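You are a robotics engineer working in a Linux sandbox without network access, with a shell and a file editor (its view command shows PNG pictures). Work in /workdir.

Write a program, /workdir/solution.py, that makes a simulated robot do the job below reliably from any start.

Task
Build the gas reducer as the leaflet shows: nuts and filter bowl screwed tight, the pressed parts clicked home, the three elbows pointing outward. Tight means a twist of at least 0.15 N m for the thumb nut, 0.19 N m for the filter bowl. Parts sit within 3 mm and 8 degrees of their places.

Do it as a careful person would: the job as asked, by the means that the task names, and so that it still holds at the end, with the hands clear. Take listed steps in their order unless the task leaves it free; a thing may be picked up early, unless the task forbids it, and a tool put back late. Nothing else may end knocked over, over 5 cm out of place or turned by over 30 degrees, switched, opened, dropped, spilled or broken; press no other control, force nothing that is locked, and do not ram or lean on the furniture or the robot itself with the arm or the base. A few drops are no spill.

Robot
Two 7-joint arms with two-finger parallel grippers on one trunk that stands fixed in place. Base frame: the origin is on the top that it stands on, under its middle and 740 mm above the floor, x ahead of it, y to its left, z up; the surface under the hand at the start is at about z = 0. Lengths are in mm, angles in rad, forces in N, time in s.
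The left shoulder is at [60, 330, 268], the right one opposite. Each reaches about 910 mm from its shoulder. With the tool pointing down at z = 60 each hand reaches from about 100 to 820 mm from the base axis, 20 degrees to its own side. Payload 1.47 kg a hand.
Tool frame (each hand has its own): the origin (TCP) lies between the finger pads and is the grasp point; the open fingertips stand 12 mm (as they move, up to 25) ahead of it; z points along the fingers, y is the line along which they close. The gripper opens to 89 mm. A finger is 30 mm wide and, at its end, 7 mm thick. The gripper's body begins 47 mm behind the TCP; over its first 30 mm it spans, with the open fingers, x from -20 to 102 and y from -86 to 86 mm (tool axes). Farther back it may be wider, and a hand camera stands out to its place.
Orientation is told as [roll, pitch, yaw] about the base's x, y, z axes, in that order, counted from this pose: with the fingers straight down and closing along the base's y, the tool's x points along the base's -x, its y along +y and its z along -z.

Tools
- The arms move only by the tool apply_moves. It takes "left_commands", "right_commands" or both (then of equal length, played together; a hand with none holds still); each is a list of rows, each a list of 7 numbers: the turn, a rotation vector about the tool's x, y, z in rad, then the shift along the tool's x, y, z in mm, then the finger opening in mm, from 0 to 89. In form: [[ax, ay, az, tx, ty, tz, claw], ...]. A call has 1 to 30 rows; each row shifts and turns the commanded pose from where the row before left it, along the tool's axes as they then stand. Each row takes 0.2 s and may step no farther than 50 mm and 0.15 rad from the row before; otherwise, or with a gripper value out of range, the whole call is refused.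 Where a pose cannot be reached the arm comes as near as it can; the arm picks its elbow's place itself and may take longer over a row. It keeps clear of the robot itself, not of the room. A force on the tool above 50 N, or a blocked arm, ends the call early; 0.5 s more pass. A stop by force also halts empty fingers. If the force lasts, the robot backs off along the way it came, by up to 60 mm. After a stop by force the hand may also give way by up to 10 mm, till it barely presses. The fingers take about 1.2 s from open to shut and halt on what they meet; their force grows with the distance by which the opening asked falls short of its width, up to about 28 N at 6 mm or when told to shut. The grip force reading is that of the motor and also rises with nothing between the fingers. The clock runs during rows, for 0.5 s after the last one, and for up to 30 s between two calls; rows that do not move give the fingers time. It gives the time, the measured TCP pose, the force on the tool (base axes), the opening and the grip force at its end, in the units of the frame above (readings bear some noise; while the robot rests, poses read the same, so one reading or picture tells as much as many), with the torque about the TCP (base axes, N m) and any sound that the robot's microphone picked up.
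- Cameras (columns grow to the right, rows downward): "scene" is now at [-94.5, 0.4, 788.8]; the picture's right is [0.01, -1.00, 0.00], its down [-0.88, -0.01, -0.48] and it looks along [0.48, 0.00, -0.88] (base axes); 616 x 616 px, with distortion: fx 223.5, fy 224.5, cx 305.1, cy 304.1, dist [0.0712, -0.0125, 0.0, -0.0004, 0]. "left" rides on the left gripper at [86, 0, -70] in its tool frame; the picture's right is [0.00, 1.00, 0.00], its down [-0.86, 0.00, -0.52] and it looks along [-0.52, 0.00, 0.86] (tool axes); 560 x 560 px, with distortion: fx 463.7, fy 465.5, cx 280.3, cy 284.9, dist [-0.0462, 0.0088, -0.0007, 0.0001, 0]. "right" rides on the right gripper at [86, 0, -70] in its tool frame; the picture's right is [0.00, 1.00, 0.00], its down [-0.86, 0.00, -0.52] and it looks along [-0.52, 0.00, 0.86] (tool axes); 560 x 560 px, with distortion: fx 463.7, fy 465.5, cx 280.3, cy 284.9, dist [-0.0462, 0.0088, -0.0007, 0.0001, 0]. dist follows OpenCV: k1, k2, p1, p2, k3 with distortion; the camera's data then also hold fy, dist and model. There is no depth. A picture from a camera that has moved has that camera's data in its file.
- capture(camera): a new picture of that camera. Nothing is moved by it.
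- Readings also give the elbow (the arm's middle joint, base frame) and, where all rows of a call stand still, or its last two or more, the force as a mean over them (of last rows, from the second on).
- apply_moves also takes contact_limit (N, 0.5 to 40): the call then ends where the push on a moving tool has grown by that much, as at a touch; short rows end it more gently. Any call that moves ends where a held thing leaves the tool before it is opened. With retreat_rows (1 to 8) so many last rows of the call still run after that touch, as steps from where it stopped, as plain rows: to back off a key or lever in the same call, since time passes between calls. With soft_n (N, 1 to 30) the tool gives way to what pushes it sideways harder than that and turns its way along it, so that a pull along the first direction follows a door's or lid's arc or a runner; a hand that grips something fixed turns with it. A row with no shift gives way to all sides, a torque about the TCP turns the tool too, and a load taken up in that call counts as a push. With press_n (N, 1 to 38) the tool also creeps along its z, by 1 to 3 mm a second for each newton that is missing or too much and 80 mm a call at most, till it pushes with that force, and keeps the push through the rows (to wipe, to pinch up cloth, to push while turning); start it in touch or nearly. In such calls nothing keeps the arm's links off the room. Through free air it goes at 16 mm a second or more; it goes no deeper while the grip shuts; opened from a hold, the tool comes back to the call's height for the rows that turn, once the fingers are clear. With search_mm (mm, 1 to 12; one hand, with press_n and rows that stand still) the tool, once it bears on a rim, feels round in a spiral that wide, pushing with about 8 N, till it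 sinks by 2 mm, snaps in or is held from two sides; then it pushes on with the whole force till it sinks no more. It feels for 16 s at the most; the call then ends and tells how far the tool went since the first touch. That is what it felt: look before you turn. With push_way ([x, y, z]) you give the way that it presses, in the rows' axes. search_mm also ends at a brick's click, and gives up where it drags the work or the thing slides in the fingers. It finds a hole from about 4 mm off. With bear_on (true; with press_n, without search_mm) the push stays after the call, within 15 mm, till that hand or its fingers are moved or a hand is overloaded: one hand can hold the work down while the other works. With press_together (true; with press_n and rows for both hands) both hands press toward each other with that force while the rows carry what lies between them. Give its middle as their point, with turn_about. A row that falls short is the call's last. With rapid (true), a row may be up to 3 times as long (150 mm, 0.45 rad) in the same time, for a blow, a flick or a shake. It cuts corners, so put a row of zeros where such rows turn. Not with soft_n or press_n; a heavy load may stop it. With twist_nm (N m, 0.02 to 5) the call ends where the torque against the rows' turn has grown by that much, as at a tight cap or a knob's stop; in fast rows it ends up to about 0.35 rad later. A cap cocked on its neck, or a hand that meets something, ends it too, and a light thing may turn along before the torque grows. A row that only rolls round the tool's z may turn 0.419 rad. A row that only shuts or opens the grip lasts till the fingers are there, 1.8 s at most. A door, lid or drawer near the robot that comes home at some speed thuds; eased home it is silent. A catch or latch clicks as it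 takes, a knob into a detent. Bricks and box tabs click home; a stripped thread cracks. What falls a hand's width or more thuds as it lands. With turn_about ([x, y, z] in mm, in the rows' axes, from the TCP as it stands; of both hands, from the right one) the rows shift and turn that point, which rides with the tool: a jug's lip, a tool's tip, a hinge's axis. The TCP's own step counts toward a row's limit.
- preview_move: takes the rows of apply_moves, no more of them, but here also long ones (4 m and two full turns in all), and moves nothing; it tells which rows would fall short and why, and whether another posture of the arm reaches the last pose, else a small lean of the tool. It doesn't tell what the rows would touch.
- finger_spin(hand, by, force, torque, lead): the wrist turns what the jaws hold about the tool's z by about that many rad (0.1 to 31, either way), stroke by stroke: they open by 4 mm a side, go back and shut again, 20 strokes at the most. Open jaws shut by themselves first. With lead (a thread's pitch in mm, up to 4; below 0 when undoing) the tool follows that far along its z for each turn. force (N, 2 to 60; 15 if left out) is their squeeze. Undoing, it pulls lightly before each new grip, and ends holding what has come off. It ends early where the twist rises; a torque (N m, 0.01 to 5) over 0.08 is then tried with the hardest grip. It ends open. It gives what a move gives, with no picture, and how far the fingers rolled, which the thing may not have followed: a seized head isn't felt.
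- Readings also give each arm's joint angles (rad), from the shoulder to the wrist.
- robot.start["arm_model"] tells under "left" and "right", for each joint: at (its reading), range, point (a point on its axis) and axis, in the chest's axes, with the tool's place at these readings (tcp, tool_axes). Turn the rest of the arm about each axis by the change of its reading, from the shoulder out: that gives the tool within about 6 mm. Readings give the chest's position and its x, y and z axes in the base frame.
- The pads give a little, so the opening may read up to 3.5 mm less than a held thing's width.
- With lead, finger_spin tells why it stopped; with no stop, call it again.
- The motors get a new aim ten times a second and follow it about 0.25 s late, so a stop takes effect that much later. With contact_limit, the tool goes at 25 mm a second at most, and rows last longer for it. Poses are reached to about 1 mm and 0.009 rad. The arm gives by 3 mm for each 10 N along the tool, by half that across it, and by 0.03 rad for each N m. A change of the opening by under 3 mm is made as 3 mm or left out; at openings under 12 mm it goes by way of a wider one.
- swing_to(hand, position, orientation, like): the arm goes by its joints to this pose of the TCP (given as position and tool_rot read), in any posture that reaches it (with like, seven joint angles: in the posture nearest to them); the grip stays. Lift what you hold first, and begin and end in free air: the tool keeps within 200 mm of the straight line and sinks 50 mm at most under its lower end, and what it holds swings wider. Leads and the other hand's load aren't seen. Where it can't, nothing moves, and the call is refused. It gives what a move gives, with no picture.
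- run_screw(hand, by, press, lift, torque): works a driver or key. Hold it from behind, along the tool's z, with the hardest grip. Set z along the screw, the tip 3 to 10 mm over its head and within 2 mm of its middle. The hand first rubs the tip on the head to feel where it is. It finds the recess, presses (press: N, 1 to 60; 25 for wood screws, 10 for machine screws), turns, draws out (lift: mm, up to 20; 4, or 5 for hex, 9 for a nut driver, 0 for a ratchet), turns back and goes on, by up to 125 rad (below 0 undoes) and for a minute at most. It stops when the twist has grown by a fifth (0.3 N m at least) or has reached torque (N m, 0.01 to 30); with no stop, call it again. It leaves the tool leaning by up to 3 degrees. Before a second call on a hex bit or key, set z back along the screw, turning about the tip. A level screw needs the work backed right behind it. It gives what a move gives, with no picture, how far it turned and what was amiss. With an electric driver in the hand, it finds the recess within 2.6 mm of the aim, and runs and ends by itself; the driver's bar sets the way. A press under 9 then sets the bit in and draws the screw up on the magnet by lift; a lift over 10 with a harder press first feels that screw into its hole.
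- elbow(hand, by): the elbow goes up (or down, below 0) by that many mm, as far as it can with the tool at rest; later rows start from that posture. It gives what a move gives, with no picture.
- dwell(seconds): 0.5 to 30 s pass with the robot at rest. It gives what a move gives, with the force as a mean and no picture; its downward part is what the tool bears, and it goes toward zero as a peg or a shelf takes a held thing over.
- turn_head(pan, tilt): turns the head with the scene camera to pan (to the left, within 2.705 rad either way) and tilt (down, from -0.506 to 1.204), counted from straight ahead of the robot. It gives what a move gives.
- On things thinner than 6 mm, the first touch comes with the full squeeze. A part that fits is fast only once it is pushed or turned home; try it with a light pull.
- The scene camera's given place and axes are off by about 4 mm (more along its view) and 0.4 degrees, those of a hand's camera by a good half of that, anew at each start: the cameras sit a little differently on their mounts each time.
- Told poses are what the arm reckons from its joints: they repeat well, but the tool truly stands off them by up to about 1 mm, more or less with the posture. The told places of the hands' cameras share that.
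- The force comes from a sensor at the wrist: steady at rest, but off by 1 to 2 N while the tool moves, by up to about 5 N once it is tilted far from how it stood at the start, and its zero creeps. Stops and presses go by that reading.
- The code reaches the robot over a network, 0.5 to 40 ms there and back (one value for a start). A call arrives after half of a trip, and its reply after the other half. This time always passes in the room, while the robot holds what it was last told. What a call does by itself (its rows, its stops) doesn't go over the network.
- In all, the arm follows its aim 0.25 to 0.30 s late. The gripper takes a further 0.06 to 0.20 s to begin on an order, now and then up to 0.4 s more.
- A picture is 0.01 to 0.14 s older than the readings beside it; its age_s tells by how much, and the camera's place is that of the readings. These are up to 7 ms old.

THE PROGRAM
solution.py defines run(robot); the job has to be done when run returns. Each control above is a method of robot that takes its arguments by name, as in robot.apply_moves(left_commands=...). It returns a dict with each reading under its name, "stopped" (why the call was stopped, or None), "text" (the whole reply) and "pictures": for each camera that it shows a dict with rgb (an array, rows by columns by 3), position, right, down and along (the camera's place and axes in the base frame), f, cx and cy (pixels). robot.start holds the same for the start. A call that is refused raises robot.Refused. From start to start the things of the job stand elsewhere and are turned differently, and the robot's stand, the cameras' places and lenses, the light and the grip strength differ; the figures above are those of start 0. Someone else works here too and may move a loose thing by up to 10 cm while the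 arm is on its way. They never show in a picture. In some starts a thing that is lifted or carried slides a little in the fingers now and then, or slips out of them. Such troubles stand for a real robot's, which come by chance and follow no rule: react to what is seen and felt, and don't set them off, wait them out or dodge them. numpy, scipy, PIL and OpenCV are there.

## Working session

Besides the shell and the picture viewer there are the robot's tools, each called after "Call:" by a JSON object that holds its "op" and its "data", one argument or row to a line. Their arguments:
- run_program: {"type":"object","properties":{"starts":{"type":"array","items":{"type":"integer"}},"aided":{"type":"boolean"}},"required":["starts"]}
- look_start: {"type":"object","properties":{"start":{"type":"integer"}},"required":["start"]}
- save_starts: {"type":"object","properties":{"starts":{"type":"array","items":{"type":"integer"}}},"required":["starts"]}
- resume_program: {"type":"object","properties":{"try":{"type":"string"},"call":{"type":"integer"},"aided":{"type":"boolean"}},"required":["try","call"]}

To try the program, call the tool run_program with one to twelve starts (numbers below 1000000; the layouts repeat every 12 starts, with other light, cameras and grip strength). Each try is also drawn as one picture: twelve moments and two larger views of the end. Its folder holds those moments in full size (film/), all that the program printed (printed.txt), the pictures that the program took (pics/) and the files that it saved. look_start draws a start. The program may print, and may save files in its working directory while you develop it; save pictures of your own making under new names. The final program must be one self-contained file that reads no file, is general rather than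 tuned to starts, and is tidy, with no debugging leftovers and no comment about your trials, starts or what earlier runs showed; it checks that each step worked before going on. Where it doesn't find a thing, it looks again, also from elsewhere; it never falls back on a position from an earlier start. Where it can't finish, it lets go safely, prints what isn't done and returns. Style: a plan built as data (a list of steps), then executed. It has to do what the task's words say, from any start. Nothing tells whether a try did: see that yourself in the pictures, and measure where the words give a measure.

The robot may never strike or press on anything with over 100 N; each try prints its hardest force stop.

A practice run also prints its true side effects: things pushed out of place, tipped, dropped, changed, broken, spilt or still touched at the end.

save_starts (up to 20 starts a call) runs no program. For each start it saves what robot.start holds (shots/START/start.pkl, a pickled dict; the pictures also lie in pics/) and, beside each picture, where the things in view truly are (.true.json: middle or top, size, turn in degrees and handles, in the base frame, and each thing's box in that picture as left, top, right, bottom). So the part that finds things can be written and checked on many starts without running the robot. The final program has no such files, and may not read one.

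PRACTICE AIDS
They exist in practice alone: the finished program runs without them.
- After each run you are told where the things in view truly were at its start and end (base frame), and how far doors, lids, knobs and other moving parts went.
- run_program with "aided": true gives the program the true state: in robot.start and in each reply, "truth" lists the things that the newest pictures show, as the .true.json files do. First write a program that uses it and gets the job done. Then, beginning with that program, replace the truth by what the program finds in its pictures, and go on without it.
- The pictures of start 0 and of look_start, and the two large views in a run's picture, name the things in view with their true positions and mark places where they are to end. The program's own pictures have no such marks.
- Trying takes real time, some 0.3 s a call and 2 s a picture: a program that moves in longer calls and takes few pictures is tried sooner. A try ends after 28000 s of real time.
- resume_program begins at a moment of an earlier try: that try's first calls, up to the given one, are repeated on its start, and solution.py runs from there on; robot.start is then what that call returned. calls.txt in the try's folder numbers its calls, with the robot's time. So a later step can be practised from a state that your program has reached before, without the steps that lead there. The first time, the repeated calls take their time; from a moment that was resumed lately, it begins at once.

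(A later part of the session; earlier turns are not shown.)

```bash
cd /workdir; cat dev/src/45_plan.py dev/src/50_bench.py
```

```text
# ---------------------------------------------------------------- the plan

@dataclass(eq=False)
class Step:
    """A part, its place on the body and what is done to it once it is set in. Heights are those of its underside."""
    kind: Kind
    place: tuple
    mouth: float  # where it first meets its guide on the way down
    seat: float  # where it is home
    proud: float = 0.0  # how far above its seat it stands when it is only set in
    then: tuple = ()
    yaw: float = 0.0
    pitch: float = 0.0
    torque: float = 0.0

    def at(self, height, yaw=0.0):
        return flat_pose(*self.place, height, self.yaw + yaw)


ATTEMPTS = 5  # at each step
TORQUE_MARGIN = 1.5
UPRIGHT_ONLY = (PIN, COVER, NUT, CAP)  # set in with the fingers straight down
IN_PORT = dict(mouth=PORT_TOP, seat=PORT_TOP - 9, proud=1.5)

PLAN = [
    Step(BUNG, INLET_PORT, **IN_PORT, then=("press",)),
    Step(SENSOR, SENSOR_PORT, **IN_PORT, then=("press",)),
    Step(PIN, VALVE_SEAT, mouth=35.7, seat=30.1),
    Step(LEVER, FORKS, mouth=52.2, seat=45.4, yaw=np.pi / 2),
    Step(DIAPHRAGM, (0, 0), mouth=RIM_TOP, seat=53.75),
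    Step(SPRING, (0, 0), mouth=75.75, seat=57.75),
    Step(SPRING_SEAT, (0, 0), mouth=87.45, seat=82.45),
    Step(COVER, (0, 0), mouth=72.0, seat=RIM_TOP),
    *(Step(NUT, stud, mouth=72.0, seat=66.0, proud=5.3, then=("screw",), pitch=1.0, torque=0.15) for stud in STUDS),
    Step(CAP, (0, 0), mouth=111.5, seat=102.5, proud=1.5, then=("press",)),
    Step(ELEMENT, FILTER_POST, mouth=75.5, seat=37.8),
    Step(MAGNET, FILTER_POST, mouth=75.5, seat=63.8),
    Step(BOWL, FILTER_POST, mouth=37.8, seat=32.0, proud=3.7, then=("screw",), pitch=1.5, torque=0.19),
    Step(GAS_ELBOW, GAS_PORT, **IN_PORT, then=("point", "press"), yaw=np.pi),
    *(Step(WATER_ELBOW, port, **IN_PORT, then=("point", "press"), yaw=-np.pi / 2) for port in WATER_PORTS),
]


# ---------------------------------------------------------------- looking round

class Bench:
    """Both arms, and what their cameras have found on the table."""

    def __init__(self, robot):
        self.robot = robot
        self.arms = [Arm(robot, side) for side in ("left", "right")]
        self.busy = list(self.arms)
        self.trunk = [(HEAD_POLE, Pose())] + [(ARM_FOOT, Pose(arm.chain.foot)) for arm in self.arms]
        self.outline = None
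        self.fixtures = {}
        self.loose = []
        self.built = {}  # step: the pose of its part on the body

    @property
    def body(self):
        return self.fixtures[BODY]

    def assembly(self, without=None):
        return [(step.kind.shape, self.body @ pose) for step, pose in self.built.items() if step is not without]

    def things(self, without=None):
        return [*self.trunk, *self.fixtures.items(), *self.assembly(without),
                *(part.thing for part in self.loose if part is not without)]

    def withdraw(self, arm):
        """Lifts the hand, and what it holds, till there is room round it."""
        outline, things = arm.outline(), self.things()
        for rise in range(0, 121, 10):
            balls = placed(outline, arm.aim.raised(rise))
            if lowest(balls) > TRAVEL_HEIGHT - 3 and clearance(balls, things) > 8:
                break
        if rise:
            arm.rise(rise, rest=2)

    def park(self, arm):
        self.withdraw(arm)
        for radius, bearing, height in ((430, 0.75, 330), (380, 0.6, 300), (480, 1.0, 280)):
            path = arm.route(arm.chain.from_polar((radius, bearing * arm.sign, height, 0, 0, np.pi)), self.things())
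            if path:
                arm.travel(path, rest=0)
                if abs(arm.q[2]) > 0.8:
                    arm.tidy_elbow()
                self.busy = [other for other in self.busy if other is not arm]
                return
            outward = unit((arm.aim.p - arm.chain.foot) * (1, 1, 0))
            arm.line(arm.aim.raised(60).shifted(outward * np.clip(450 - arm.chain.polar(arm.aim)[0], -40, 40)),
                     contact_limit=8)
            if arm.pose.p[2] > 200:
                arm.tidy_elbow()
        raise Trouble(f"the {arm.side} arm finds no way to its side")

    def use(self, arm):
        for other in self.busy:
            if other is not arm:
                self.park(other)
        self.busy = [arm]

    def go(self, arm, goal, then=()):
        self.use(arm)
        path = arm.route(goal, self.things(), then, tries=2)
        if path:
            arm.travel(path)
        return bool(path)

    def effort(self, arm, pose):
        """A rough price for bringing this arm to the pose."""
        radius = norm((pose((0, 0, -190)) - arm.chain.foot)[:2])
        roll = arm.chain.polar(pose)[5] - np.pi
        return (max(0, 290 - radius, radius - 540) / 100) ** 2 + (roll / 2.4) ** 4 + sum(arm.chain.crowding([pose])) / 15

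    def watch(self, point, distance, tilts=(0.0, 0.3, -0.3), along=None, arms=None, without=None):
        """A picture of the point from the handiest viewpoint, if possible looking along the given heading."""
        things = self.things(without)
        options = []
        for arm, yaw, (rank, tilt) in itertools.product(arms or self.arms, yaws(16), enumerate(tilts)):
            goal = viewpoint(point, distance, yaw, tilt)
            price = self.effort(arm, goal) + rank + (arm not in self.busy) * 0.8 + abs(wrap(yaw - arm.pose.yaw)) / 6
            if along:
                price += 3 * min(abs(wrap(yaw - wanted)) for wanted in along)
            options.append((price, arm, goal))
        for _, arm, goal in sorted(options, key=first):
            balls = placed(hand_balls(89), goal)
            if lowest(balls) < TRAVEL_HEIGHT or clearance(balls, things) < 12 or not arm.chain.reaches(goal, things):
                continue
            if any(shape.hides(pose.inv(goal(LENS_PLACE)), pose.inv([point]))[0] for shape, pose in things):
                continue
            arm.claw = 89.0
            if self.go(arm, goal):
                return arm.look()
        return None

    def links(self, view):
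        return [link for arm in self.arms for link in arm.links(with_hand=arm.mount is not view.mount)]

    def find_fixtures(self):
        """Finds the table, the body, the leaflet and the parts plate with the head's camera."""
        for arm in self.busy:
            self.park(arm)
        for pan in (None, 0.0, 0.5, -0.5):
            if pan is not None:
                self.robot.turn_head(pan=pan, tilt=1.0)
            view = View(self.robot.capture(camera="scene")["pictures"]["scene"], Mount())
            self.outline, self.fixtures = table_outline(view), {}
            for shape, rows in ((BODY, (220, 420)), (LEAFLET, (480, 660)), (BLOCK, (220, 420))):
                if self.outline is not None:
                    scan = Scan(view, self.outline, self.things() + self.links(view))
                    found = scan.locate(shape, [vec(x, y, shape.half[2]) for x in rows for y in range(-500, 501, 200)])
                    dbg('fixture', found.pose.p, round(found.pose.yaw, 2), round(found.score, 2))
                    if found.score > 0.45:
                        self.fixtures[shape] = found.pose
            if len(self.fixtures) == 3:
                return
        if BODY not in self.fixtures or LEAFLET not in self.fixtures:
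            raise Trouble("the reducer's body and its leaflet are not both in sight")

    def calibrate(self, arm):
        """Learns how the hand's camera sits from pictures of the body, and with that the body's place."""
        ahead = heading(self.body.p - arm.chain.foot) + np.pi
        views = [self.watch(self.body((0, 0, RIM_TOP)), distance, tilts, [ahead + roll], [arm])
                 for distance, roll, tilts in ((200, 1.6, (0, 0.2)), (300, 0, (LENS_TILT, 0.3, 0)),
                                               (200, -1.6, (-0.2, 0, 0.2)))]
        views = sorted(filter(None, views), key=lambda view: view.pose.p[2])
        if len(views) < 2:
            raise Trouble(f"the {arm.side} camera cannot be brought over the body")
        turns = [turn(EZ * yaw) @ self.body.R for yaw in np.linspace(-0.1, 0.1, 9)]
        scan = Scan(views[-1], self.outline, self.trunk)
        pose = max(scan.placings(BODY, turns, self.body(BODY.middle), 40), key=first)[1]
        pose = fit(BODY, pose, views[-1:], (10, 10, 0, 0, 0, 0.05), (10, 6, 3)).pose
        for reaches in ((12, 8, 5, 3, 2, 2), (24, 18, 12, 8, 5, 3, 2, 2)):
            arm.mount.error = Pose()
            found = fit(BODY, pose, views, (5, 5, 0.4, 0, 0, 0.03), reaches, mount=arm.mount)
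            dbg('calibrate', arm.side, found.pose.p, round(found.score, 2), arm.mount.error.p)
            if found.score > 0.55:
                shift = (found.pose.p - self.body.p) * (1, 1, 0)
                self.fixtures = {shape: pose.shifted(shift) for shape, pose in self.fixtures.items()}
                self.fixtures[BODY] = found.pose
                return
        raise Trouble(f"the body does not show clearly to the {arm.side} camera")

    def scan(self, view):
        if BLOCK in self.fixtures and view.sees(self.fixtures[BLOCK](BLOCK.corners)).mean() > 0.6:
            found = fit(BLOCK, self.fixtures[BLOCK], [view], (5, 5, 0, 0, 0, 0.03), (12, 6, 3))
            if found.score > 0.5:
                self.fixtures[BLOCK] = found.pose
        screens = [*self.trunk, *self.links(view), (LEAFLET, self.fixtures[LEAFLET])]
        stands = [(shape, pose) for shape, pose in self.fixtures.items() if shape is not LEAFLET]
        return Scan(view, self.outline, screens, stands + self.assembly())

    def take_in(self, view):
        """Brings the list of loose parts up to date with a picture, and returns the parts wholly shown in it."""
        scan = self.scan(view)
        fresh = [part for part in scan.parts(KINDS) if not self.behind_leaflet(part.middle[None])[0]]
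        whole = [part for part in fresh if part.whole]
        self.loose = whole + [part for part in self.loose if not any(map(part.overlaps, whole))
                              and not scan.shows(part.pose(part.kind.shape.balls[:, :3])).all()]
        self.loose += [part for part in fresh if not any(map(part.overlaps, self.loose))]
        dbg('seen', *(f'{p.kind.name}{p.middle[:2].round()}{p.pose.axis[2]:.0f}{"" if p.whole else "?"}' for p in fresh))
        return [part for part in fresh if part in self.loose]

    def behind_leaflet(self, points):
        x, y, _ = self.fixtures[LEAFLET].inv(points).T
        return (x > 0) & (np.abs(y) < 225)

    def survey(self, near, reach, enough):
        """Looks the table over from above, from near a point outward, until enough() or all of it is seen."""
        corner, a, _, b = self.outline
        u, v = (np.linspace(0.03, 0.97, int(norm(side - corner) / 20)) for side in (a, b))
        cells = (corner + u[:, None, None] * (a - corner) + v[:, None] * (b - corner)).reshape(-1, 2)
        cells = np.c_[cells, np.full(len(cells), 15.0)]
        ranges = np.array([np.linalg.norm(cells - pose.p, axis=1) for _, pose in self.trunk])
        cells = cells[(ranges.min(0) > 95) & (ranges[1:].min(0) < 760) & (cells[:, 0] > 0) & ~self.behind_leaflet(cells)
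                      & (np.linalg.norm(cells - self.body.p, axis=1) > 90)]
        nearness, unseen = 1 / (1 + (np.linalg.norm(cells - near, axis=1) / reach) ** 4), np.ones(len(cells))
        close = np.linalg.norm(cells[::3, None, :2] - cells[:, :2], axis=2) < 190
        for _ in range(18):
            if enough() or (close @ unseen).max() < 8:
                return
            weights = nearness * unseen ** 2
            handy = 1 + 2.0 * (cells[::3, 1] * self.busy[0].sign > -60 if self.busy else 0)
            around = close[np.argmax(close @ weights * handy)]
            target = cells[np.linalg.norm(cells - np.average(cells[around], 0, weights[around]), axis=1).argmin()]
            view = self.watch(target, 400, (LENS_TILT, 0.3, 0.0))
            unseen[around] *= 0.4
            if view:
                self.take_in(view)
                unseen[self.scan(view).shows(cells, margin=22)] = 0

    def inspect(self, part):
        """Looks at a part closely; returns the picture and what shows in it."""
        lengthwise = [heading(part.pose.axis), heading(-part.pose.axis)] if abs(part.pose.axis[2]) < 0.5 else None
        for distance in (205, 270):
            view = self.watch(part.middle, distance, along=None if part.kind.folds else lengthwise, without=part)
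            if view:
                self.loose = [other for other in self.loose if other is not part]
                return view, self.take_in(view)
        return None, []

    def find(self, kind, near):
        """A loose part of this kind, freshly seen from close by."""
        tried = []

        def suspects():
            parts = [part for part in self.loose if part.odds.get(kind, 0) > 0.6
                     and sum(norm(part.middle - spot) < 15 for spot in tried) < 1 + (part.kind is kind)]
            return sorted(parts, key=lambda part: (-part.odds[kind], not part.whole, norm(part.middle - near)))

        for _ in range(8):
            self.survey(near, 130, suspects)
            if not suspects():
                break
            suspect = suspects()[0]
            near = suspect.middle
            tried.append(near)
            view, parts = self.inspect(suspect)
            for part in parts:
                if part.kind is kind and norm(part.middle - near) < 25:
                    part.view = view
                    return part
        raise Trouble(f"no {kind.name} is to be seen")
```

```bash
cd /workdir; cat dev/src/60_job.py
```

```text
# ---------------------------------------------------------------- handling parts

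TILTS = (0.0, 0.3, -0.3, 0.45, -0.45, 0.6, -0.6, 0.8, 0.95, 1.08)
SLACKS = (9.0, 5.5, 3.2)  # by how much the fingers open to let go, as the room allows


@dataclass
class Grasp:
    tool: Pose
    pinch: Pinch
    tilt: float
    aside: float
    opening: float = 0.0

    @property
    def hover(self):
        tips = lowest(placed(hand_balls(round(self.opening)), self.tool))
        return self.tool.raised(max(45.0, TRAVEL_HEIGHT + 3 - tips))

    @property
    def lifted(self):
        return self.tool.raised(TRAVEL_HEIGHT + 3)


def grasp_at(pose, pinch, yaw, tilt, aside):
    """The grasp whose pads reach down past the pinch's middle with their end or, if tilted, with a corner."""
    middle = pose(pinch.middle)
    depth = min(pinch.depth * (1 if abs(pose.axis[2]) > 0.9 else 1.2), middle[2] - 1.6)
    from_side = min(15.0, depth / 2 / max(abs(np.sin(tilt)), 1e-6))
    from_end = (depth - from_side * abs(np.sin(tilt))) / np.cos(tilt)
    R = attitude(yaw, tilt)
    on_pad = vec((from_side - 15) * np.sign(tilt) + aside, 0, tip_reach(pinch.width) - from_end)
    return Grasp(Pose(middle - R @ on_pad, R), pinch, tilt, aside)


def grasps(pinches, pose, tilts):
    for pinch in pinches:
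        if pinch.way is None and abs(pose.axis[2]) > 0.95:
            ways = yaws(24)
        else:
            way = unit(pose.R @ pinch.way if pinch.way else np.cross(pose.axis, EZ))
            ways = yaws(2) + heading(way) - np.pi / 2 if abs(way[2]) < 0.45 else ()
        for yaw, tilt, aside in itertools.product(ways, tilts, {pinch.aside, -pinch.aside}):
            if not (tilt and aside):
                yield grasp_at(pose, pinch, yaw, tilt, aside)


def squared(held, pinch):
    """The part's pose in the hand once the pads have closed on it."""
    way = held.R @ pinch.way if pinch.way else EY - held.axis * held.axis[1]
    middle = held(pinch.middle)
    return held.turned(rotvec(swing(way, EY * np.sign(way[1]))), middle).shifted(-EY * middle[1])


def room_to_open(tool, width, slack, things):
    """The gap round a hand that lets go here; the palm is to keep farther off than the fingers."""
    balls = placed(np.r_[hand_balls(round(width)), hand_balls(round(width + slack))], tool)
    fingers, palm = balls[balls[:, 3] < 8], balls[balls[:, 3] > 8]
    return min(clearance(fingers, things, 5), lowest(fingers) + 1, clearance(palm, things, 10) - 5, lowest(palm) - 5)


@dataclass
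class Move:
    arm: Arm
    grasp: Grasp
    goal: Pose  # of the part
    rise: float  # from how far above the goal it comes straight down
    path: list = None


class Hands(Bench):
    """Picking parts up, carrying them and putting them down."""

    def options(self, part, goals, rise, tilts, things):
        """Moves of the part to one of the (price, pose) goals with room and reach at both ends, the handiest first."""
        kind, ends, options = part.kind, {}, []
        for grasp in grasps(kind.pinches, part.pose, tilts):
            width = grasp.pinch.width
            for grasp.opening in (width + 14, width + 8):
                balls = placed(hand_balls(round(grasp.opening)), *(grasp.tool.raised(up) for up in (0, 12, 30, 60)))
                room = clearance(balls, things, 7)
                if room > 4:
                    break
            if room < 1.5 or lowest(balls[balls[:, 3] > 8]) < 6 or clearance(balls, [part.thing], 1) < 0.5:
                continue
            in_part = squared(grasp.tool.inv @ part.pose, grasp.pinch).inv
            price = 4 / room + (grasp.opening < width + 10) * 0.5 + kind.pinches.index(grasp.pinch)
            prices = [price + self.effort(arm, grasp.tool) + (arm not in self.busy) * 0.6 for arm in self.arms]
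            for price, goal in goals:
                tool = goal @ in_part
                lean = angle_between(tool.axis, -EZ)
                if lean > 1.0:
                    continue
                key = (*tool.p.round(), *tool.R[:, 1:].ravel().round(2), width)
                if key not in ends:
                    ends[key] = room_to_open(tool, width, SLACKS[-1], things), [self.effort(a, tool) for a in self.arms]
                room, efforts = ends[key]
                if room > 0.3:
                    price += 8 / (room + 0.5) + 4 * (grasp.tilt ** 2 + 1.5 * lean ** 2) + 1.5 * (lean > 0.1)
                    price += norm(rotvec(tool.R @ grasp.tool.R.T)) / 5
                    options += [(price + a + b, Move(arm, grasp, goal, rise), tool, key)
                                for arm, a, b in zip(self.arms, prices, efforts)]
        known = {}
        for _, move, tool, key in sorted(options, key=first):
            grasp, chain = move.grasp, move.arm.chain
            for name, poses in ((id(grasp), (grasp.tool, grasp.lifted)), (key, (tool, tool.raised(rise)))):
                if (chain, name) not in known:
                    known[chain, name] = all(chain.reaches(pose, things) for pose in poses)
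                if not known[chain, name]:
                    break
            else:
                yield move, tool

    def choose(self, part, goals, rise, tilts=TILTS):
        """The handiest move whose whole path is open."""
        things, failed = self.things(without=part), []
        for move, tool in self.options(part, goals, rise, tilts, things):
            arm, grasp = move.arm, move.grasp
            if len(failed) > 30:
                break
            if sum(other is arm and norm(rotvec(R.T @ grasp.tool.R)) < 0.28 for other, R in failed) >= 3:
                continue
            failed.append((arm, grasp.tool.R))
            loaded = np.r_[hand_balls(round(grasp.pinch.width)), placed(part.kind.shape.balls, tool.inv @ move.goal)]
            there = next(arm.routes(grasp.hover, self.things(), (grasp.tool, grasp.lifted)), None)
            back = there and next(arm.routes(tool.raised(rise), things, [tool], (grasp.lifted, there[2]), loaded), None)
            if back:
                self.use(arm)
                if arm.permits(there[0], [grasp.tool]) and arm.permits(there[0], [grasp.lifted], *back[:2]):
                    move.path = there[0]
                    dbg('move', arm.side, 'yaw', round(grasp.tool.yaw, 2), 'tilt', grasp.tilt, 'open', grasp.opening, 'to', move.goal.p.round(), 'yaw', round(tool.yaw, 2), 'tries', len(failed))
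                    return move
        dbg('no move', len(failed))
        return None

    def still_there(self, part, pose, view, reaches):
        """The part's pose as this picture has it, provided that nobody has moved it."""
        seen = refit(part.kind, pose, [view], reaches, self.things(without=part))
        worth, shown = self.scan(view).worth(part.kind.shape, seen.pose)
        dbg('there', seen.pose.p - pose.p, round(seen.score, 2), round(worth / max(shown, 1), 2))
        if seen.score < 0.3 or worth < 0.25 * shown or norm(seen.pose.p - pose.p) > 5:
            raise Trouble(f"the {part.kind.name} is no longer where it was")
        return seen.pose

    def pick(self, part, move):
        arm, grasp, kind, others = move.arm, move.grasp, part.kind, self.things(without=part)
        arm.claw = grasp.opening
        arm.travel(move.path, rest=3)
        above = arm.look()
        rocking = 0.003 if abs(part.pose.axis[2]) > 0.999 else 0.08
        pose = self.still_there(part, part.pose, above, (12, 8, 5, 3, 2))
        pose = refit(kind, pose, [above, part.view], (5, 3, 2), others, rocking).pose
        pose = refit(kind, pose, [above], (3, 2), others).pose
        tool = min((other.tool for other in grasps([grasp.pinch], pose, [grasp.tilt]) if other.aside == grasp.aside),
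                   key=lambda tool: norm(tool.R - grasp.tool.R), default=grasp.tool)
        arm.line(Pose((*tool.p[:2], arm.aim.p[2] - 10), tool.R))
        if arm.line(tool, rest=3, contact_limit=6)["stopped"] and arm.pose.p[2] > tool.p[2] + 1.5:
            raise Trouble(f"the fingers met something over the {kind.name}")
        between = arm.look()
        self.still_there(part, pose, between, (8, 5, 3, 2))
        freedom = (3, 3, 0.5 + 10 * rocking, rocking, rocking, 0.05 if kind.folds or rocking > 0.01 else 0)
        pose = fit(kind.shape, pose, [above, between], freedom, (5, 3, 2, 2), others).pose
        dbg('between', pose(kind.shape.middle), 'up', pose.R[2], 'off', arm.pose.p - tool.p)
        held = squared(arm.pose.inv @ pose, grasp.pinch)
        arm.grip(grasp.pinch.width - 8)
        dbg('width', round(arm.width - grasp.pinch.width, 1))
        if abs(arm.width - grasp.pinch.width) > 3.2:
            arm.grip(grasp.opening)
            raise Trouble(f"the fingers did not close on the {kind.name} as they should")
        self.loose.remove(part)
        arm.load = Part(kind, held)
        self.carry(arm, straight(arm.aim, arm.aim.raised(TRAVEL_HEIGHT + 3), step=20), rest=0)

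    def carry(self, arm, path, rest=3):
        name, width = arm.load.kind.name, arm.width
        try:
            arm.travel(path, rest)
        except Trouble:
            if arm.load:
                raise
        if not arm.load or arm.width < width - 4:
            arm.load = None
            raise Trouble(f"the {name} slipped out of the fingers")

    def bring(self, arm, goal, rise):
        """Carries the held part to rise above the goal and sees how it sits in the fingers there."""
        tool = goal @ arm.load.pose.inv
        path = arm.route(tool.raised(rise), self.things(), [tool])
        if not path:
            raise Trouble(f"there is no way for the {arm.load.kind.name} to its place")
        self.carry(arm, path)
        return self.check_hold(arm)

    def check_hold(self, arm):
        """Corrects the held part's pose a little, or a lot where the picture shows that it has slid."""
        view, load = arm.look(), arm.load
        shape, pose = load.kind.shape, arm.pose @ load.pose
        middle, pivot = pose(shape.middle), arm.pose.R[:, 1]
        sight = unit(middle - view.pose.p)
        across = unit(np.cross(pivot, sight))
        axes = np.c_[across, np.cross(sight, across), sight]
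        firm = fit(shape, pose, [view], (0.6, 1, 0.05, 0.004, 0.015, 0.004), (5, 3, 2), axes=axes)
        guesses = itertools.product((0, 4, 8), (0, -0.2, 0.2)) if firm.score < 0.6 else [(0, 0)]
        slid = max((fit(shape, pose.turned(pivot * angle, middle).raised(-drop), [view], (3, 1, 3, 0.02, 0.1, 0.02),
                        (10, 6, 4, 3, 2), axes=axes) for drop, angle in guesses), key=lambda found: found.score)
        for f in firm, slid: dbg('hold', (f.pose(shape.middle) - pose(shape.middle)) @ axes, rotvec(f.pose.R @ pose.R.T) @ axes * 57.3, round(f.score, 2))
        moved = norm((slid.pose(shape.middle) - middle) @ axes[:, :2]) > 1.5 or angle_between(slid.pose.axis, pose.axis) > 0.08
        load.pose = arm.pose.inv @ (slid if moved and slid.score > firm.score else firm).pose
        return view

    def let_go(self, arm):
        """Opens the fingers and lifts them off; returns where the part was left."""
        part, things = Part(arm.load.kind, arm.pose @ arm.load.pose), self.things()
        slack = next((s for s in SLACKS if room_to_open(arm.pose, arm.width, s, things) > 2), SLACKS[-1])
        arm.grip(arm.width + slack)
        arm.load = None
        rows = arm.rows(through([arm.aim.raised(up) for up in (0, 5, 12, 24, 38, 52, 52, 52)]))
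        arm.claw = min(89.0, arm.claw + 20)
        arm.send(rows[:6] + arm.still(3))
        return part

    def free_spots(self, part):
        """Places on the table with room round them, the roomiest in both arms' reach first."""
        things, spots = self.things(without=part), []
        for x, y in itertools.product(range(165, 481, 35), range(-450, 451, 35)):
            spot = vec(x, y + self.body.p[1], 0)
            room = clearance(np.array([(*spot[:2], 8, 0)]), things, 130)
            reach = [norm(spot - arm.chain.foot) for arm in self.arms]
            if room > part.kind.shape.radius + 22 and cv2.pointPolygonTest(self.outline, tuple(spot[:2]), True) > 90:
                spots.append((min(abs(r - 450) for r in reach) / 3 + max(0, max(reach) - 680) / 3 - room, spot))
        chosen = []
        for _, spot in sorted(spots, key=first):
            if all(norm(spot - other) > 90 for other in chosen):
                chosen.append(spot)
        return chosen[:6]

    def set_down(self, arm, goal):
        self.bring(arm, goal, TRAVEL_HEIGHT + 3)
        tool = goal @ arm.load.pose.inv
        arm.line(Pose((*tool.p[:2], arm.aim.p[2]), tool.R))
        if arm.line(tool.raised(4), contact_limit=5)["stopped"]:
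            raise Trouble("something is in the way on the table")
        arm.feel(tool.raised(-5))
        if arm.load:
            part = self.let_go(arm)
            self.loose.append(Part(part.kind, part.pose, {part.kind: 1.0}))

    def put_aside(self, arm):
        """Lays what the hand holds on the table, the way up that comes easiest."""
        load, things, options = arm.load, self.things(), []
        for rank, spot in enumerate(self.free_spots(load)):
            for rest, spin, yaw in itertools.product(load.kind.rests, yaws(load.kind.folds or 24), yaws(8)):
                goal = load.kind.shape.resting(turn(EZ * yaw) @ rest @ turn(EZ * spin), spot)
                tool = goal @ load.pose.inv
                lean = angle_between(tool.axis, -EZ)
                if lean < 1.2 and abs(tool.R[2, 1]) < 0.14 and (not spin or abs(rest[2, 2]) < 0.99):
                    options.append((self.effort(arm, tool) + lean + rank / 2 + 2 * (not load.kind.usual(rest)), goal, tool))
        for _, goal, tool in sorted(options, key=first)[:60]:
            if (room_to_open(tool, arm.width, SLACKS[-1], things) > 0 and arm.chain.reaches(tool, things)
                    and arm.route(tool.raised(TRAVEL_HEIGHT + 3), things, [tool], tries=2)):
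                return self.set_down(arm, goal)
        raise Trouble(f"there is no place to put the {load.kind.name} down")

    def restage(self, part, aims):
        """Puts the part where, and as, it can be taken to its aims(pose); failing that, at least more upright."""
        kind, things = part.kind, self.things(without=part)
        now = min(kind.rests, key=lambda rest: norm(rest[2] - part.pose.R[2]) if kind.folds == 1
                  else abs(rest[2, 2] - part.pose.axis[2]))
        if kind.folds != 1 and abs(now[2, 2]) < 0.99:
            now = now @ turn(EZ * (heading(now[2]) - heading(part.pose.R[2])))
        better = [rest for rest in kind.rests[:3] if rest[2, 2] > now[2, 2] + 0.5 and (kind.lies <= (rest[2, 2] < 0.9))]
        for final, rests in ((True, [now] + better), (False, better)):
            for spot, rest in itertools.product(self.free_spots(part), rests):
                count = 1 if abs(rest[2, 2]) > 0.95 and not kind.folds else 8
                goals = [kind.shape.resting(turn(EZ * yaw) @ rest, spot) for yaw in yaws(count)]
                if final:
                    goals = [goal for goal in goals if any(self.options(Part(kind, goal), *aims(goal), things))]
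                if count == 1:
                    goals = [goal.turned(EZ * yaw, spot) for goal in goals for yaw in yaws(12)]
                move = goals and self.choose(part, [(0, goal) for goal in goals], TRAVEL_HEIGHT + 3)
                if move:
                    self.pick(part, move)
                    return self.set_down(move.arm, move.goal)
        raise Trouble(f"the {kind.name} cannot be gripped where it lies")
```

```bash
cd /workdir; cat dev/src/70_build.py dev/harness.py dev/tools.py
```

```text
# ---------------------------------------------------------------- building

class Job(Hands):
    """The actions that the plan is made of."""

    def __init__(self, robot):
        super().__init__(robot)
        self.last_seen = None  # where to begin looking for the part in work

    def prepare(self):
        def all_found():
            kinds = [part.kind for part in self.loose if part.whole]
            return all(kinds.count(kind) >= sum(step.kind is kind for step in PLAN) for kind in KINDS)

        self.find_fixtures()
        for arm in self.arms:
            self.calibrate(arm)
        self.survey(self.body((-60, 0, 0)), 380, all_found)

    def sight_body(self, arm, view):
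        """Corrects the body's place as this camera sees it from here."""
        others = self.assembly() + ([(arm.load.kind.shape, arm.pose @ arm.load.pose)] if arm.load else [])
        found = fit(BODY, self.body, [view], (2, 2, 0.7, 0, 0, 0.01), (8, 5, 3, 2), others)
        dbg('body', found.pose.p, round(found.pose.yaw, 4), round(found.score, 2), round(found.shown))
        if found.score > 0.35 and found.shown > 400:
            self.fixtures[BODY] = found.pose

    def top_near(self, step):
        """The height of the tallest thing over which the step's part comes down."""
        tops = [step.mouth]
        for shape, pose in [(BODY, Pose())] + [(done.kind.shape, pose) for done, pose in self.built.items()]:
            points = pose(shape.balls[:, :3])
            tops += list(points[np.linalg.norm(points[:, :2] - step.place, axis=1) < step.kind.shape.radius + 8, 2])
        return max(tops)

    def aims(self, step, pose):
        """The priced poses in which a part that now lies like this may be let go, the rise over them and the tilts."""
        kind = step.kind
        if "point" in step.then:
            turns = [(abs(yaw) + bool(yaw), yaw) for yaw in np.arange(-4, 5) * 0.35]
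        else:
            turns = [(0, yaw + (0 if kind.folds else pose.yaw)) for yaw in yaws(kind.folds or 24)]
        height = step.seat + step.proud
        if pose.axis[2] < 0.9:
            height = max(height, step.mouth - 5)
        goals = [(price, self.body @ step.at(height, yaw)) for price, yaw in turns]
        return goals, max(self.top_near(step) + 16, TRAVEL_HEIGHT) - height, (0.0,) if kind in UPRIGHT_ONLY else TILTS

    def held_height(self, arm):
        if not arm.load:
            raise Trouble("the part left the fingers on its way in")
        return (self.body.inv @ arm.pose @ arm.load.pose).p[2]

    def insert(self, step, move):
        """Brings the held part over its place and feels it in."""
        arm, wanted, rest = move.arm, self.body.inv @ move.goal, step.seat + step.proud
        for _ in range(3):
            self.sight_body(arm, self.bring(arm, self.body @ wanted, move.rise))
            tool = self.body @ wanted @ arm.load.pose.inv
            if room_to_open(tool, arm.width, 0, self.things()) < -0.5:
                raise Trouble(f"the {step.kind.name} sits askew in the fingers")
            arm.line(tool.raised(move.rise - 2))
            arm.line(tool.raised(self.top_near(step) + 3 - wanted.p[2]), step=10, rest=2)
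            stopped = arm.feel(tool.raised(rest - 3.5 - wanted.p[2]))
            dbg('touch', stopped, (self.body.inv @ arm.pose @ arm.load.pose).p - step.at(rest).p if arm.load else None)
            for searched in range(3):
                before = self.held_height(arm)
                if not stopped or before < rest + 1.3 and (searched or step.mouth > rest + 2):
                    break
                reply = arm.send(arm.still(4), press_n=6, search_mm=4, push_way=(-arm.pose.R[2]).tolist())
                dbg('search', (self.body.inv @ arm.pose @ arm.load.pose).p - step.at(rest).p if arm.load else None, str(reply['stopped'])[28:90])
                if self.held_height(arm) > before - 2:
                    break
            if self.held_height(arm) < max(rest + 1.5, step.mouth - 3):
                return
            self.carry(arm, straight(arm.aim, Pose((*arm.aim.p[:2], tool.p[2] + move.rise), arm.aim.R), step=10))
        raise Trouble(f"the {step.kind.name} does not go in")

    def measure(self, step, view, pose):
        """The fit, in the body's frame, of the part that should stand at its place, turned about as in this pose."""
        shape, others = step.kind.shape, [(BODY, self.body), *self.assembly(without=step)]
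        fits = [fit(shape, self.body @ flat_pose(*step.place, height, pose.yaw), [view],
                    (0.3, 0.3, 1.5, 0.015, 0.015, 0.1 * bool(step.kind.folds)), (7, 5, 3, 2), others)
                for height in np.arange(step.seat, step.seat + step.proud + 6, 2.5)]
        found = max(fits, key=lambda found: found.score)
        found.pose = self.body.inv @ found.pose
        dbg('measure', found.pose.p - step.at(step.seat).p, found.pose.axis[:2] * 57.3, 'yaw', round(wrap(found.pose.yaw - step.yaw) * 57.3, 1), round(found.score, 2), round(found.shown))
        return found

    def examine(self, arm, step):
        """Makes sure that the step's part stands in its place, looking from other sides where in doubt."""
        pose, view = self.built[step], arm.look()
        for turned in (None, 1.6, -3.2):
            if turned:
                top = self.body(pose((0, 0, 2 * step.kind.shape.half[2] + 2)))
                view = self.watch(top, 200, along=[arm.pose.yaw + turned], arms=[arm]) or view
            self.sight_body(arm, view)
            found = self.measure(step, view, pose)
            if found.score > 0.45 and -2.5 < found.pose.p[2] - step.seat < step.proud + 2.5:
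                self.built[step] = found.pose
                return
        del self.built[step]
        raise Trouble(f"the {step.kind.name} does not show in its place")

    def set_in(self, step):
        for _ in range(4):
            part = self.find(step.kind, self.last_seen)
            self.last_seen = part.middle
            move = self.choose(part, *self.aims(step, part.pose))
            if move:
                break
            self.restage(part, lambda pose: self.aims(step, pose))
            self.last_seen = self.loose[-1].middle
        else:
            raise Trouble(f"no grip was found for the {step.kind.name}")
        self.pick(part, move)
        for arm in self.arms:
            arm.clicks = 0
        self.insert(step, move)
        self.release(move.arm, step)

    def release(self, arm, step):
        self.built[step] = self.body.inv @ self.let_go(arm).pose
        self.examine(arm, step)

    def stand_over(self, step, sweeps, opening):
        """Brings a hand over the start of the handiest of the sweeps, each a list of tool poses in the body's frame."""
        things, options = self.things(without=step), []
        for sweep in sweeps:
            tools = [self.body @ tool for tool in sweep]
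            room = clearance(placed(hand_balls(round(opening)), *tools, tools[0].raised(20)), things, 6)
            if room > 0.8:
                options += [(4 / room + self.effort(arm, tools[0]) + self.effort(arm, tools[-1]) + (arm not in self.busy)
                             + abs(wrap(tools[0].yaw - arm.pose.yaw)) / 3, arm, sweep, tools) for arm in self.arms]
        for _, arm, sweep, tools in sorted(options, key=first)[:24]:
            if arm.chain.reaches(tools[0], things) and self.go(arm, tools[0].raised(45), tools):
                return arm, sweep
        raise Trouble(f"the {step.kind.name} cannot be reached from above")

    def straddle(self, arm, step, tool, opening):
        """Lowers the open fingers round the step's part."""
        arm.grip(opening)
        arm.line((self.body @ tool).raised(30))
        if arm.line(self.body @ tool, rest=2, contact_limit=5)["stopped"]:
            raise Trouble(f"the fingers met something beside the {step.kind.name}")

    def point(self, step):
        """Turns an elbow in its port till it points outward."""
        pinch = step.kind.pinches[0]
        holds = [grasp_at(Pose(), pinch, yaw, 0.0, aside).tool for yaw in yaws(2) for aside in (0, 7, -7)]

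        def sweep(hold):
            pose = self.built[step]
            return [step.at(pose.p[2], yaw) @ hold for yaw in np.linspace(wrap(pose.yaw - step.yaw), 0, 8)]

        for _ in range(4):
            sweeps = [sweep(hold) for hold in holds]
            arm, chosen = self.stand_over(step, sweeps, pinch.width + 7)
            self.examine(arm, step)
            if abs(wrap(self.built[step].yaw - step.yaw)) < 0.05:
                return
            hold = holds[sweeps.index(chosen)]
            tools = sweep(hold)
            self.straddle(arm, step, tools[0], pinch.width + 7)
            arm.grip(pinch.width - 4)
            arm.send(arm.rows(through([arm.aim] + [self.body @ tool for tool in tools[1:]])) + arm.still(2))
            arm.load = Part(step.kind, hold.inv)
            del self.built[step]
            self.built[step] = self.body.inv @ self.let_go(arm).pose
        raise Trouble(f"the {step.kind.name} does not turn to point outward")

    def press(self, step):
        """Presses on the part's top with the shut fingers, harder and harder, till it clicks."""
        if any(arm.clicks for arm in self.arms):
            return
        height = 2 * step.kind.shape.half[2] + tip_reach(0)
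        top = self.built[step].p + EZ * height
        arm, (tool, _) = self.stand_over(step, [[Pose(top + EZ * down, attitude(yaw)) for down in (0, -4)]
                                                for yaw in yaws(16)], 0)
        self.examine(arm, step)
        tool = self.body @ Pose(self.built[step].p + EZ * height, tool.R)
        arm.grip(0)
        arm.line(tool.raised(5), step=15, rest=2)
        arm.feel(tool.raised(-5))
        dbg('top', round(self.body.inv(arm.pose.p)[2] - height - step.seat, 2))
        for force in (12, 20, 28, 34, 38):
            if not arm.clicks:
                arm.send(arm.still(6), press_n=force)
                dbg('pressed', force, round(self.body.inv(arm.pose.p)[2] - height - step.seat, 2), arm.force, arm.clicks)
        arm.line(tool.raised(25), step=10)
        arm.grip(50)
        self.examine(arm, step)
        if not arm.clicks:
            dbg('NO CLICK')

    def screw(self, step):
        """Runs a nut or the bowl down its thread and tightens it."""
        pinch, height = step.kind.pinches[0], self.built[step].p[2]
        sweeps = [[grasp.tool, grasp.tool.raised(step.seat - height)] for grasp in grasps([pinch], step.at(height), [0.0])]
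        arm, (tool, seated) = self.stand_over(step, sweeps, pinch.width + 9)
        self.sight_body(arm, arm.look())
        self.straddle(arm, step, tool, pinch.width + 9)
        for _ in range(6):
            reply = arm.note(self.robot.finger_spin(hand=arm.side, by=25, force=20, lead=step.pitch,
                                                    torque=step.torque * TORQUE_MARGIN))
            dbg('spun', self.body.inv(arm.pose.p) - seated.p, reply.get('fingers rolled'), reply['stopped'])
            if reply["stopped"]:
                break
        down = self.body.inv(arm.pose.p)[2] < seated.p[2] + 2.5
        arm.rise(50, rest=3)
        self.built[step] = step.at(step.seat)
        self.examine(arm, step)
        if "torque" not in (reply["stopped"] or "") or not down:
            raise Trouble(f"the {step.kind.name} did not come tight on its seat")

    def recover(self):
        """Frees the hands after something has gone wrong."""
        for arm in self.busy:
            self.last_seen = arm.pose.p * (1, 1, 0)
            self.withdraw(arm)
            if arm.load:
                self.put_aside(arm)

    def carry_out(self, step):
        """Does one step of the plan, trying again where it can; tells whether it is done."""
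        self.last_seen = self.body(step.at(0).p)
        for attempt in range(ATTEMPTS):
            try:
                dbg('=====', step.kind.name)
                if attempt:
                    self.recover()
                for arm in self.busy:
                    if abs(arm.q[2]) > 1.3 or attempt > 2:
                        self.park(arm)
                if step not in self.built:
                    self.set_in(step)
                for action in step.then:
                    getattr(self, action)(step)
                return True
            except (Trouble, self.robot.Refused) as trouble:
                print(f"{step.kind.name}: {trouble}")
        return False

    def stand_back(self):
        for action in (self.recover, *(lambda arm=arm: self.park(arm) for arm in self.busy)):
            try:
                action()
            except (Trouble, self.robot.Refused) as trouble:
                print(trouble)


def run(robot):
    job, to_do = Job(robot), list(PLAN)
    try:
        job.prepare()
        while to_do and job.carry_out(to_do[0]):
            to_do.pop(0)
    except (Trouble, robot.Refused) as trouble:
        print(trouble)
    job.stand_back()
    print("Not done: " + ", ".join(step.kind.name for step in to_do) if to_do else "The gas reducer is built.")


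# ================= development harness (not part of the final program)
import pickle as _pk, time as _tm, sys as _sys
np.set_printoptions(precision=2, suppress=True, linewidth=170)
class _Tap:
    def __init__(s, robot):
        s._r = robot; s.start = robot.start; s.Refused = robot.Refused; s.n = 0; s.shots = []; s.f = open('log.txt', 'w'); s.truth = {}; s.t0=_tm.time(); s.wait=0
    def __getattr__(s, name):
        fn = getattr(s._r, name)
        def call(**kw):
            short = {k: (v if not k.endswith('commands') else (len(v), np.round(np.sum(v, 0)[:6], 2).tolist(), v[-1][6])) for k, v in kw.items()}
            t=_tm.time()
            try: r = fn(**kw)
            except s.Refused as e:
                s.f.write(f'REFUSED {name} {short} {e}\n'); raise
            finally: s.wait+=_tm.time()-t
            s.n += 1
            h = kw.get('hand') or next((k[:-9] for k in kw if k.endswith('_commands')), None)
            extra = [l for l in r['text'].split('\n') if not l.startswith(('left_', 'right_', 'time', 'chest', 'head', 'left joints', 'right joints'))]
            st = ''
            if h and h + '_position' in r:
                st = ' '.join(str(r[h + '_' + k]).replace(' ', '') for k in ('position', 'tool_rot', 'wrist_force', 'moment', 'grip_width', 'grip_force')) + ' q' + str(np.round(r[h + '_joint angles'], 1).tolist()).replace(' ', '')
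            if name == 'capture': st = f'#{len(s.shots)}'; extra = []; s.shots.append(dict(n=s.n, cam=kw['camera'], truth=r.get('truth')))
            s.f.write(f"{s.n} t{r.get('time')} {name} {str(short).replace(' ','').replace('_commands','')} -> {st} {' | '.join(extra)}\n"); s.f.flush()
            return r
        return call
_TAP = None
_look = Arm.look
def _look2(self):
    v = _look(self); v.index = len(_TAP.shots) - 1; v.truth = _TAP.shots[-1]['truth']
    _TAP.shots[-1].update(tool=(self.pose.p, self.pose.R), opening=self.width, q=self.q, mount=(self.mount.error.p, self.mount.error.R), by=_sys._getframe(1).f_code.co_name)
    return v
Arm.look = _look2
_print = print
def print(*a, quiet=False):
    if _TAP: _TAP.f.write('## ' + ' '.join(map(str, a)) + '\n'); _TAP.f.flush()
    if not quiet: _print(*a)
def dbg(*a): print(*a, quiet=True)
_inner = run
def run(robot):
    global _TAP
    _TAP = _Tap(robot)
    try: _inner(_TAP)
    finally:
        _pk.dump(_TAP.shots, open('shots.pkl', 'wb')); print(f'real {_tm.time()-_TAP.t0:.0f}s, in calls {_TAP.wait:.0f}s, pictures {len(_TAP.shots)}')
import glob,pickle,sys,os,json,time
for _f in sorted(glob.glob('/workdir/dev/src/*.py')): exec(compile(open(_f).read(),_f,'exec'))
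np.set_printoptions(precision=2,suppress=True,linewidth=170)
def load(f): return pickle.load(open(f,'rb'))
def campose(d):
    U,_,V=np.linalg.svd(np.array([d['right'],d['down'],d['along']]).T); return Pose(d['position'],U@V)
def Kof(d): return np.array([[d['f'],0,d['cx']],[0,d['fy'],d['cy']],[0,0,1]])
def proj(d,P,corr=None):
    C=campose(d) if corr is None else campose(d)@corr
    X=C.inv(np.reshape(P,(-1,3)));x,y=X[:,0]/X[:,2],X[:,1]/X[:,2];k1,k2,p1,p2,k3=d['dist'];r=x*x+y*y;g=1+r*(k1+r*(k2+r*k3))
    return np.c_[d['f']*(x*g+2*p1*x*y+p2*(r+2*x*x))+d['cx'],d['fy']*(y*g+p1*(r+2*y*y)+2*p2*x*y)+d['cy']]
def ortho(d,o,ex,ey,xr,yr,s=6,step=10,corr=None,gamma=1,label=''):
    xs=np.arange(xr[0],xr[1],1/s);ys=np.arange(yr[1],yr[0],-1/s);X,Y=np.meshgrid(xs,ys)
    uv=proj(d,o+X[...,None]*ex+Y[...,None]*ey,corr).reshape(*X.shape,2).astype(np.float32)
    im=cv2.remap(np.ascontiguousarray(d['rgb'][...,::-1]),uv[...,0],uv[...,1],cv2.INTER_CUBIC)
    im=(255*(im/255.)**gamma).astype(np.uint8);ov=im.copy()
    for x in np.arange(np.ceil(xr[0]/step)*step,xr[1],step): c=int(round((x-xr[0])*s));cv2.line(ov,(c,0),(c,9999),(255,255,0),1)
    for y in np.arange(np.ceil(yr[0]/step)*step,yr[1],step): c=int(round((yr[1]-y)*s));cv2.line(ov,(0,c),(9999,c),(255,255,0),1)
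    im=cv2.addWeighted(im,.7,ov,.3,0)
    for x in np.arange(np.ceil(xr[0]/step)*step,xr[1],step): cv2.putText(im,'%g'%x,(int((x-xr[0])*s)+1,im.shape[0]-3),0,.38,(0,0,255),1)
    for y in np.arange(np.ceil(yr[0]/step)*step,yr[1],step): cv2.putText(im,'%g'%y,(1,int((yr[1]-y)*s)-1),0,.38,(0,0,255),1)
    cv2.putText(im,label,(40,14),0,.5,(0,255,255),1)
    return im
def mont(ims,c=3,o='/tmp/a.png',s=1):
    h=max(i.shape[0] for i in ims);w=max(i.shape[1] for i in ims);c=min(c,len(ims));r=-(-len(ims)//c)
    W=np.zeros((h*r,w*c,3),np.uint8)
    for k,i in enumerate(ims): W[k//c*h:k//c*h+i.shape[0],k%c*w:k%c*w+i.shape[1]]=i
    if s!=1: W=cv2.resize(W,None,fx=s,fy=s,interpolation=cv2.INTER_AREA)
    cv2.imwrite(o,W)
def toolpose(st,h): return Pose(st[h+'_position'],Rotation.from_euler('xyz',st[h+'_tool_rot']).as_matrix()@DOWN)
def rundir(n,start=None):
    return sorted(glob.glob(f'/workdir/runs/{int(n):03d}_start{"*" if start is None else start}'))[0]
class Run:
    def __init__(s,n,start=None):
        s.dir=rundir(n,start); s.shots=load(s.dir+'/shots.pkl')
        s.files=sorted((f for f in glob.glob(s.dir+'/pics/*.png') if not os.path.basename(f).startswith('000_')),key=lambda f:int(os.path.basename(f).split('_')[0]))
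        assert len(s.files)==len(s.shots),(len(s.files),len(s.shots))
        s.mounts={h:Mount() for h in('left','right','scene')}
        for sh in s.shots:
            if 'mount' in sh: s.mounts[sh['cam']].error=Pose(*sh['mount']);s.mounts[sh['cam']].zoom=sh.get('zoom',1)
    def pic(s,i):
        d=json.load(open(s.files[i][:-3]+'json'));d['rgb']=cv2.imread(s.files[i])[...,::-1];return d
    def view(s,i):
        sh=s.shots[i];v=View(s.pic(i),s.mounts[sh['cam']],Pose(*sh['tool']) if 'tool' in sh else None,sh.get('opening'));v.index=i;v.truth=sh['truth'];return v
    def show(s,idx,c=4,sc=.7,o='/tmp/a.png',crop=None,z=1):
        ims=[]
        for i in idx:
            im=cv2.imread(s.files[i])
            if s.shots[i]['cam']!='scene': im=im[::-1,::-1]
            if crop: im=im[crop[1]:crop[3],crop[0]:crop[2]]
            im=cv2.resize(np.ascontiguousarray(im),None,fx=sc,fy=sc,interpolation=cv2.INTER_AREA if sc<1 else cv2.INTER_CUBIC)
            cv2.putText(im,f"{i} {s.shots[i].get('by','')}",(3,14),0,.5,(0,255,255),1);ims.append(im)
        mont(ims,c,o)
def overlay(v,things,z=2,centre=None,half=None,others=(),label='',raw=False):
    im=v.rgb[...,::-1]
    o=np.zeros(2)
    if centre is not None:
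        c=v.project(np.array([centre]))[0];o=np.round(c-half);im=cv2.warpAffine(im,np.array([[1,0,-o[0]],[0,1,-o[1]]]),(2*half,2*half))
    im=cv2.resize(np.ascontiguousarray(im),None,fx=z,fy=z,interpolation=cv2.INTER_CUBIC)
    im=(255*(im/255.)**.8).astype(np.uint8)
    for k,(sh,po) in enumerate([] if raw else things):
        i=v.contour(sh,po,[t for j,t in enumerate(things) if j!=k]+list(others))
        for u in ((v.project(po(sh.points[i]))-o+.5)*z-.5).round().astype(int):
            if 0<=u[0]<im.shape[1] and 0<=u[1]<im.shape[0]: im[u[1]:u[1]+1+(z>1),u[0]:u[0]+1+(z>1)]=[(0,255,0),(255,0,255),(255,255,0)][k%3]
    if v.tool: im=np.ascontiguousarray(im[::-1,::-1])
    cv2.putText(im,label,(3,14),0,.45,(0,0,0),3);cv2.putText(im,label,(3,14),0,.45,(0,255,255),1)
    return im
def vortho(r,i,*a,**k):
    m=r.mounts[r.shots[i]['cam']];d=r.pic(i);return ortho(d,*a,corr=m.error,**k)
def fitparams(make,par,groups,free,reaches=(4,3,2,2),prior=.02):
    """groups: list of (views,pose,others). Fits the named shape parameters."""
    global spread
    par=dict(par);sp=spread
    for reach in reaches:
        log=[]
        def rec(a,b,s):
            p,o,l=sp(a,b,s);log.append((o,((p-a[o])*(b-a)[o]).sum(1)/((b-a)[o]**2).sum(1),l));return p,o,l
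        spread=rec;sh=make(**par)
        D=[]
        for k in free:
            it=iter(log)
            def rep(a,b,s):
                o,t,l=next(it);return a[o]+(b-a)[o]*t[:,None],o,l
            spread=rep;D.append((make(**{**par,k:par[k]+.01}).points-sh.points)/.01)
        spread=sp;Js=[];rs=[];ws=[]
        for views,pose,others in groups:
            for v in views:
                i=v.contour(sh,pose,others);m=v.match(sh,pose,i,reach);r=m.misses(pose,Pose());P=m.points;J=[]
                for d in D: m.points=P+d[i]*.01;J.append((m.misses(pose,Pose())-r)/.01)
                Js.append(np.array(J).T);rs.append(r);ws.append(m.trust*m.lengths)
        J=np.vstack(Js);r=np.concatenate(rs);w0=np.concatenate(ws);left=r
        for _ in range(4):
            w=w0/(1+(left/(.35*reach))**2)**2;st=-np.linalg.solve((J.T*w)@J+np.eye(len(free))*prior*100,(J.T*w)@r);left=r+J@st
        for k,s in zip(free,st): par[k]=round(par[k]+float(s),2)
    return par
def cal0(r):
    B,M=load('/workdir/dev/cal0z.pkl')
    for h in M: r.mounts[h].error=Pose(*M[h][:2])
    return r
KN={k.name:k for k in list(globals().values()) if isinstance(k,Kind)};KN['reducer cover']=COVER
def truths(r):
    T=[]
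    for sh in r.shots:
        for t in sh['truth'] or []:
            if not any(t['name']==u['name'] and norm(np.subtract(t['centre'],u['centre']))<5 for u in T): T.append(t)
    return T
```

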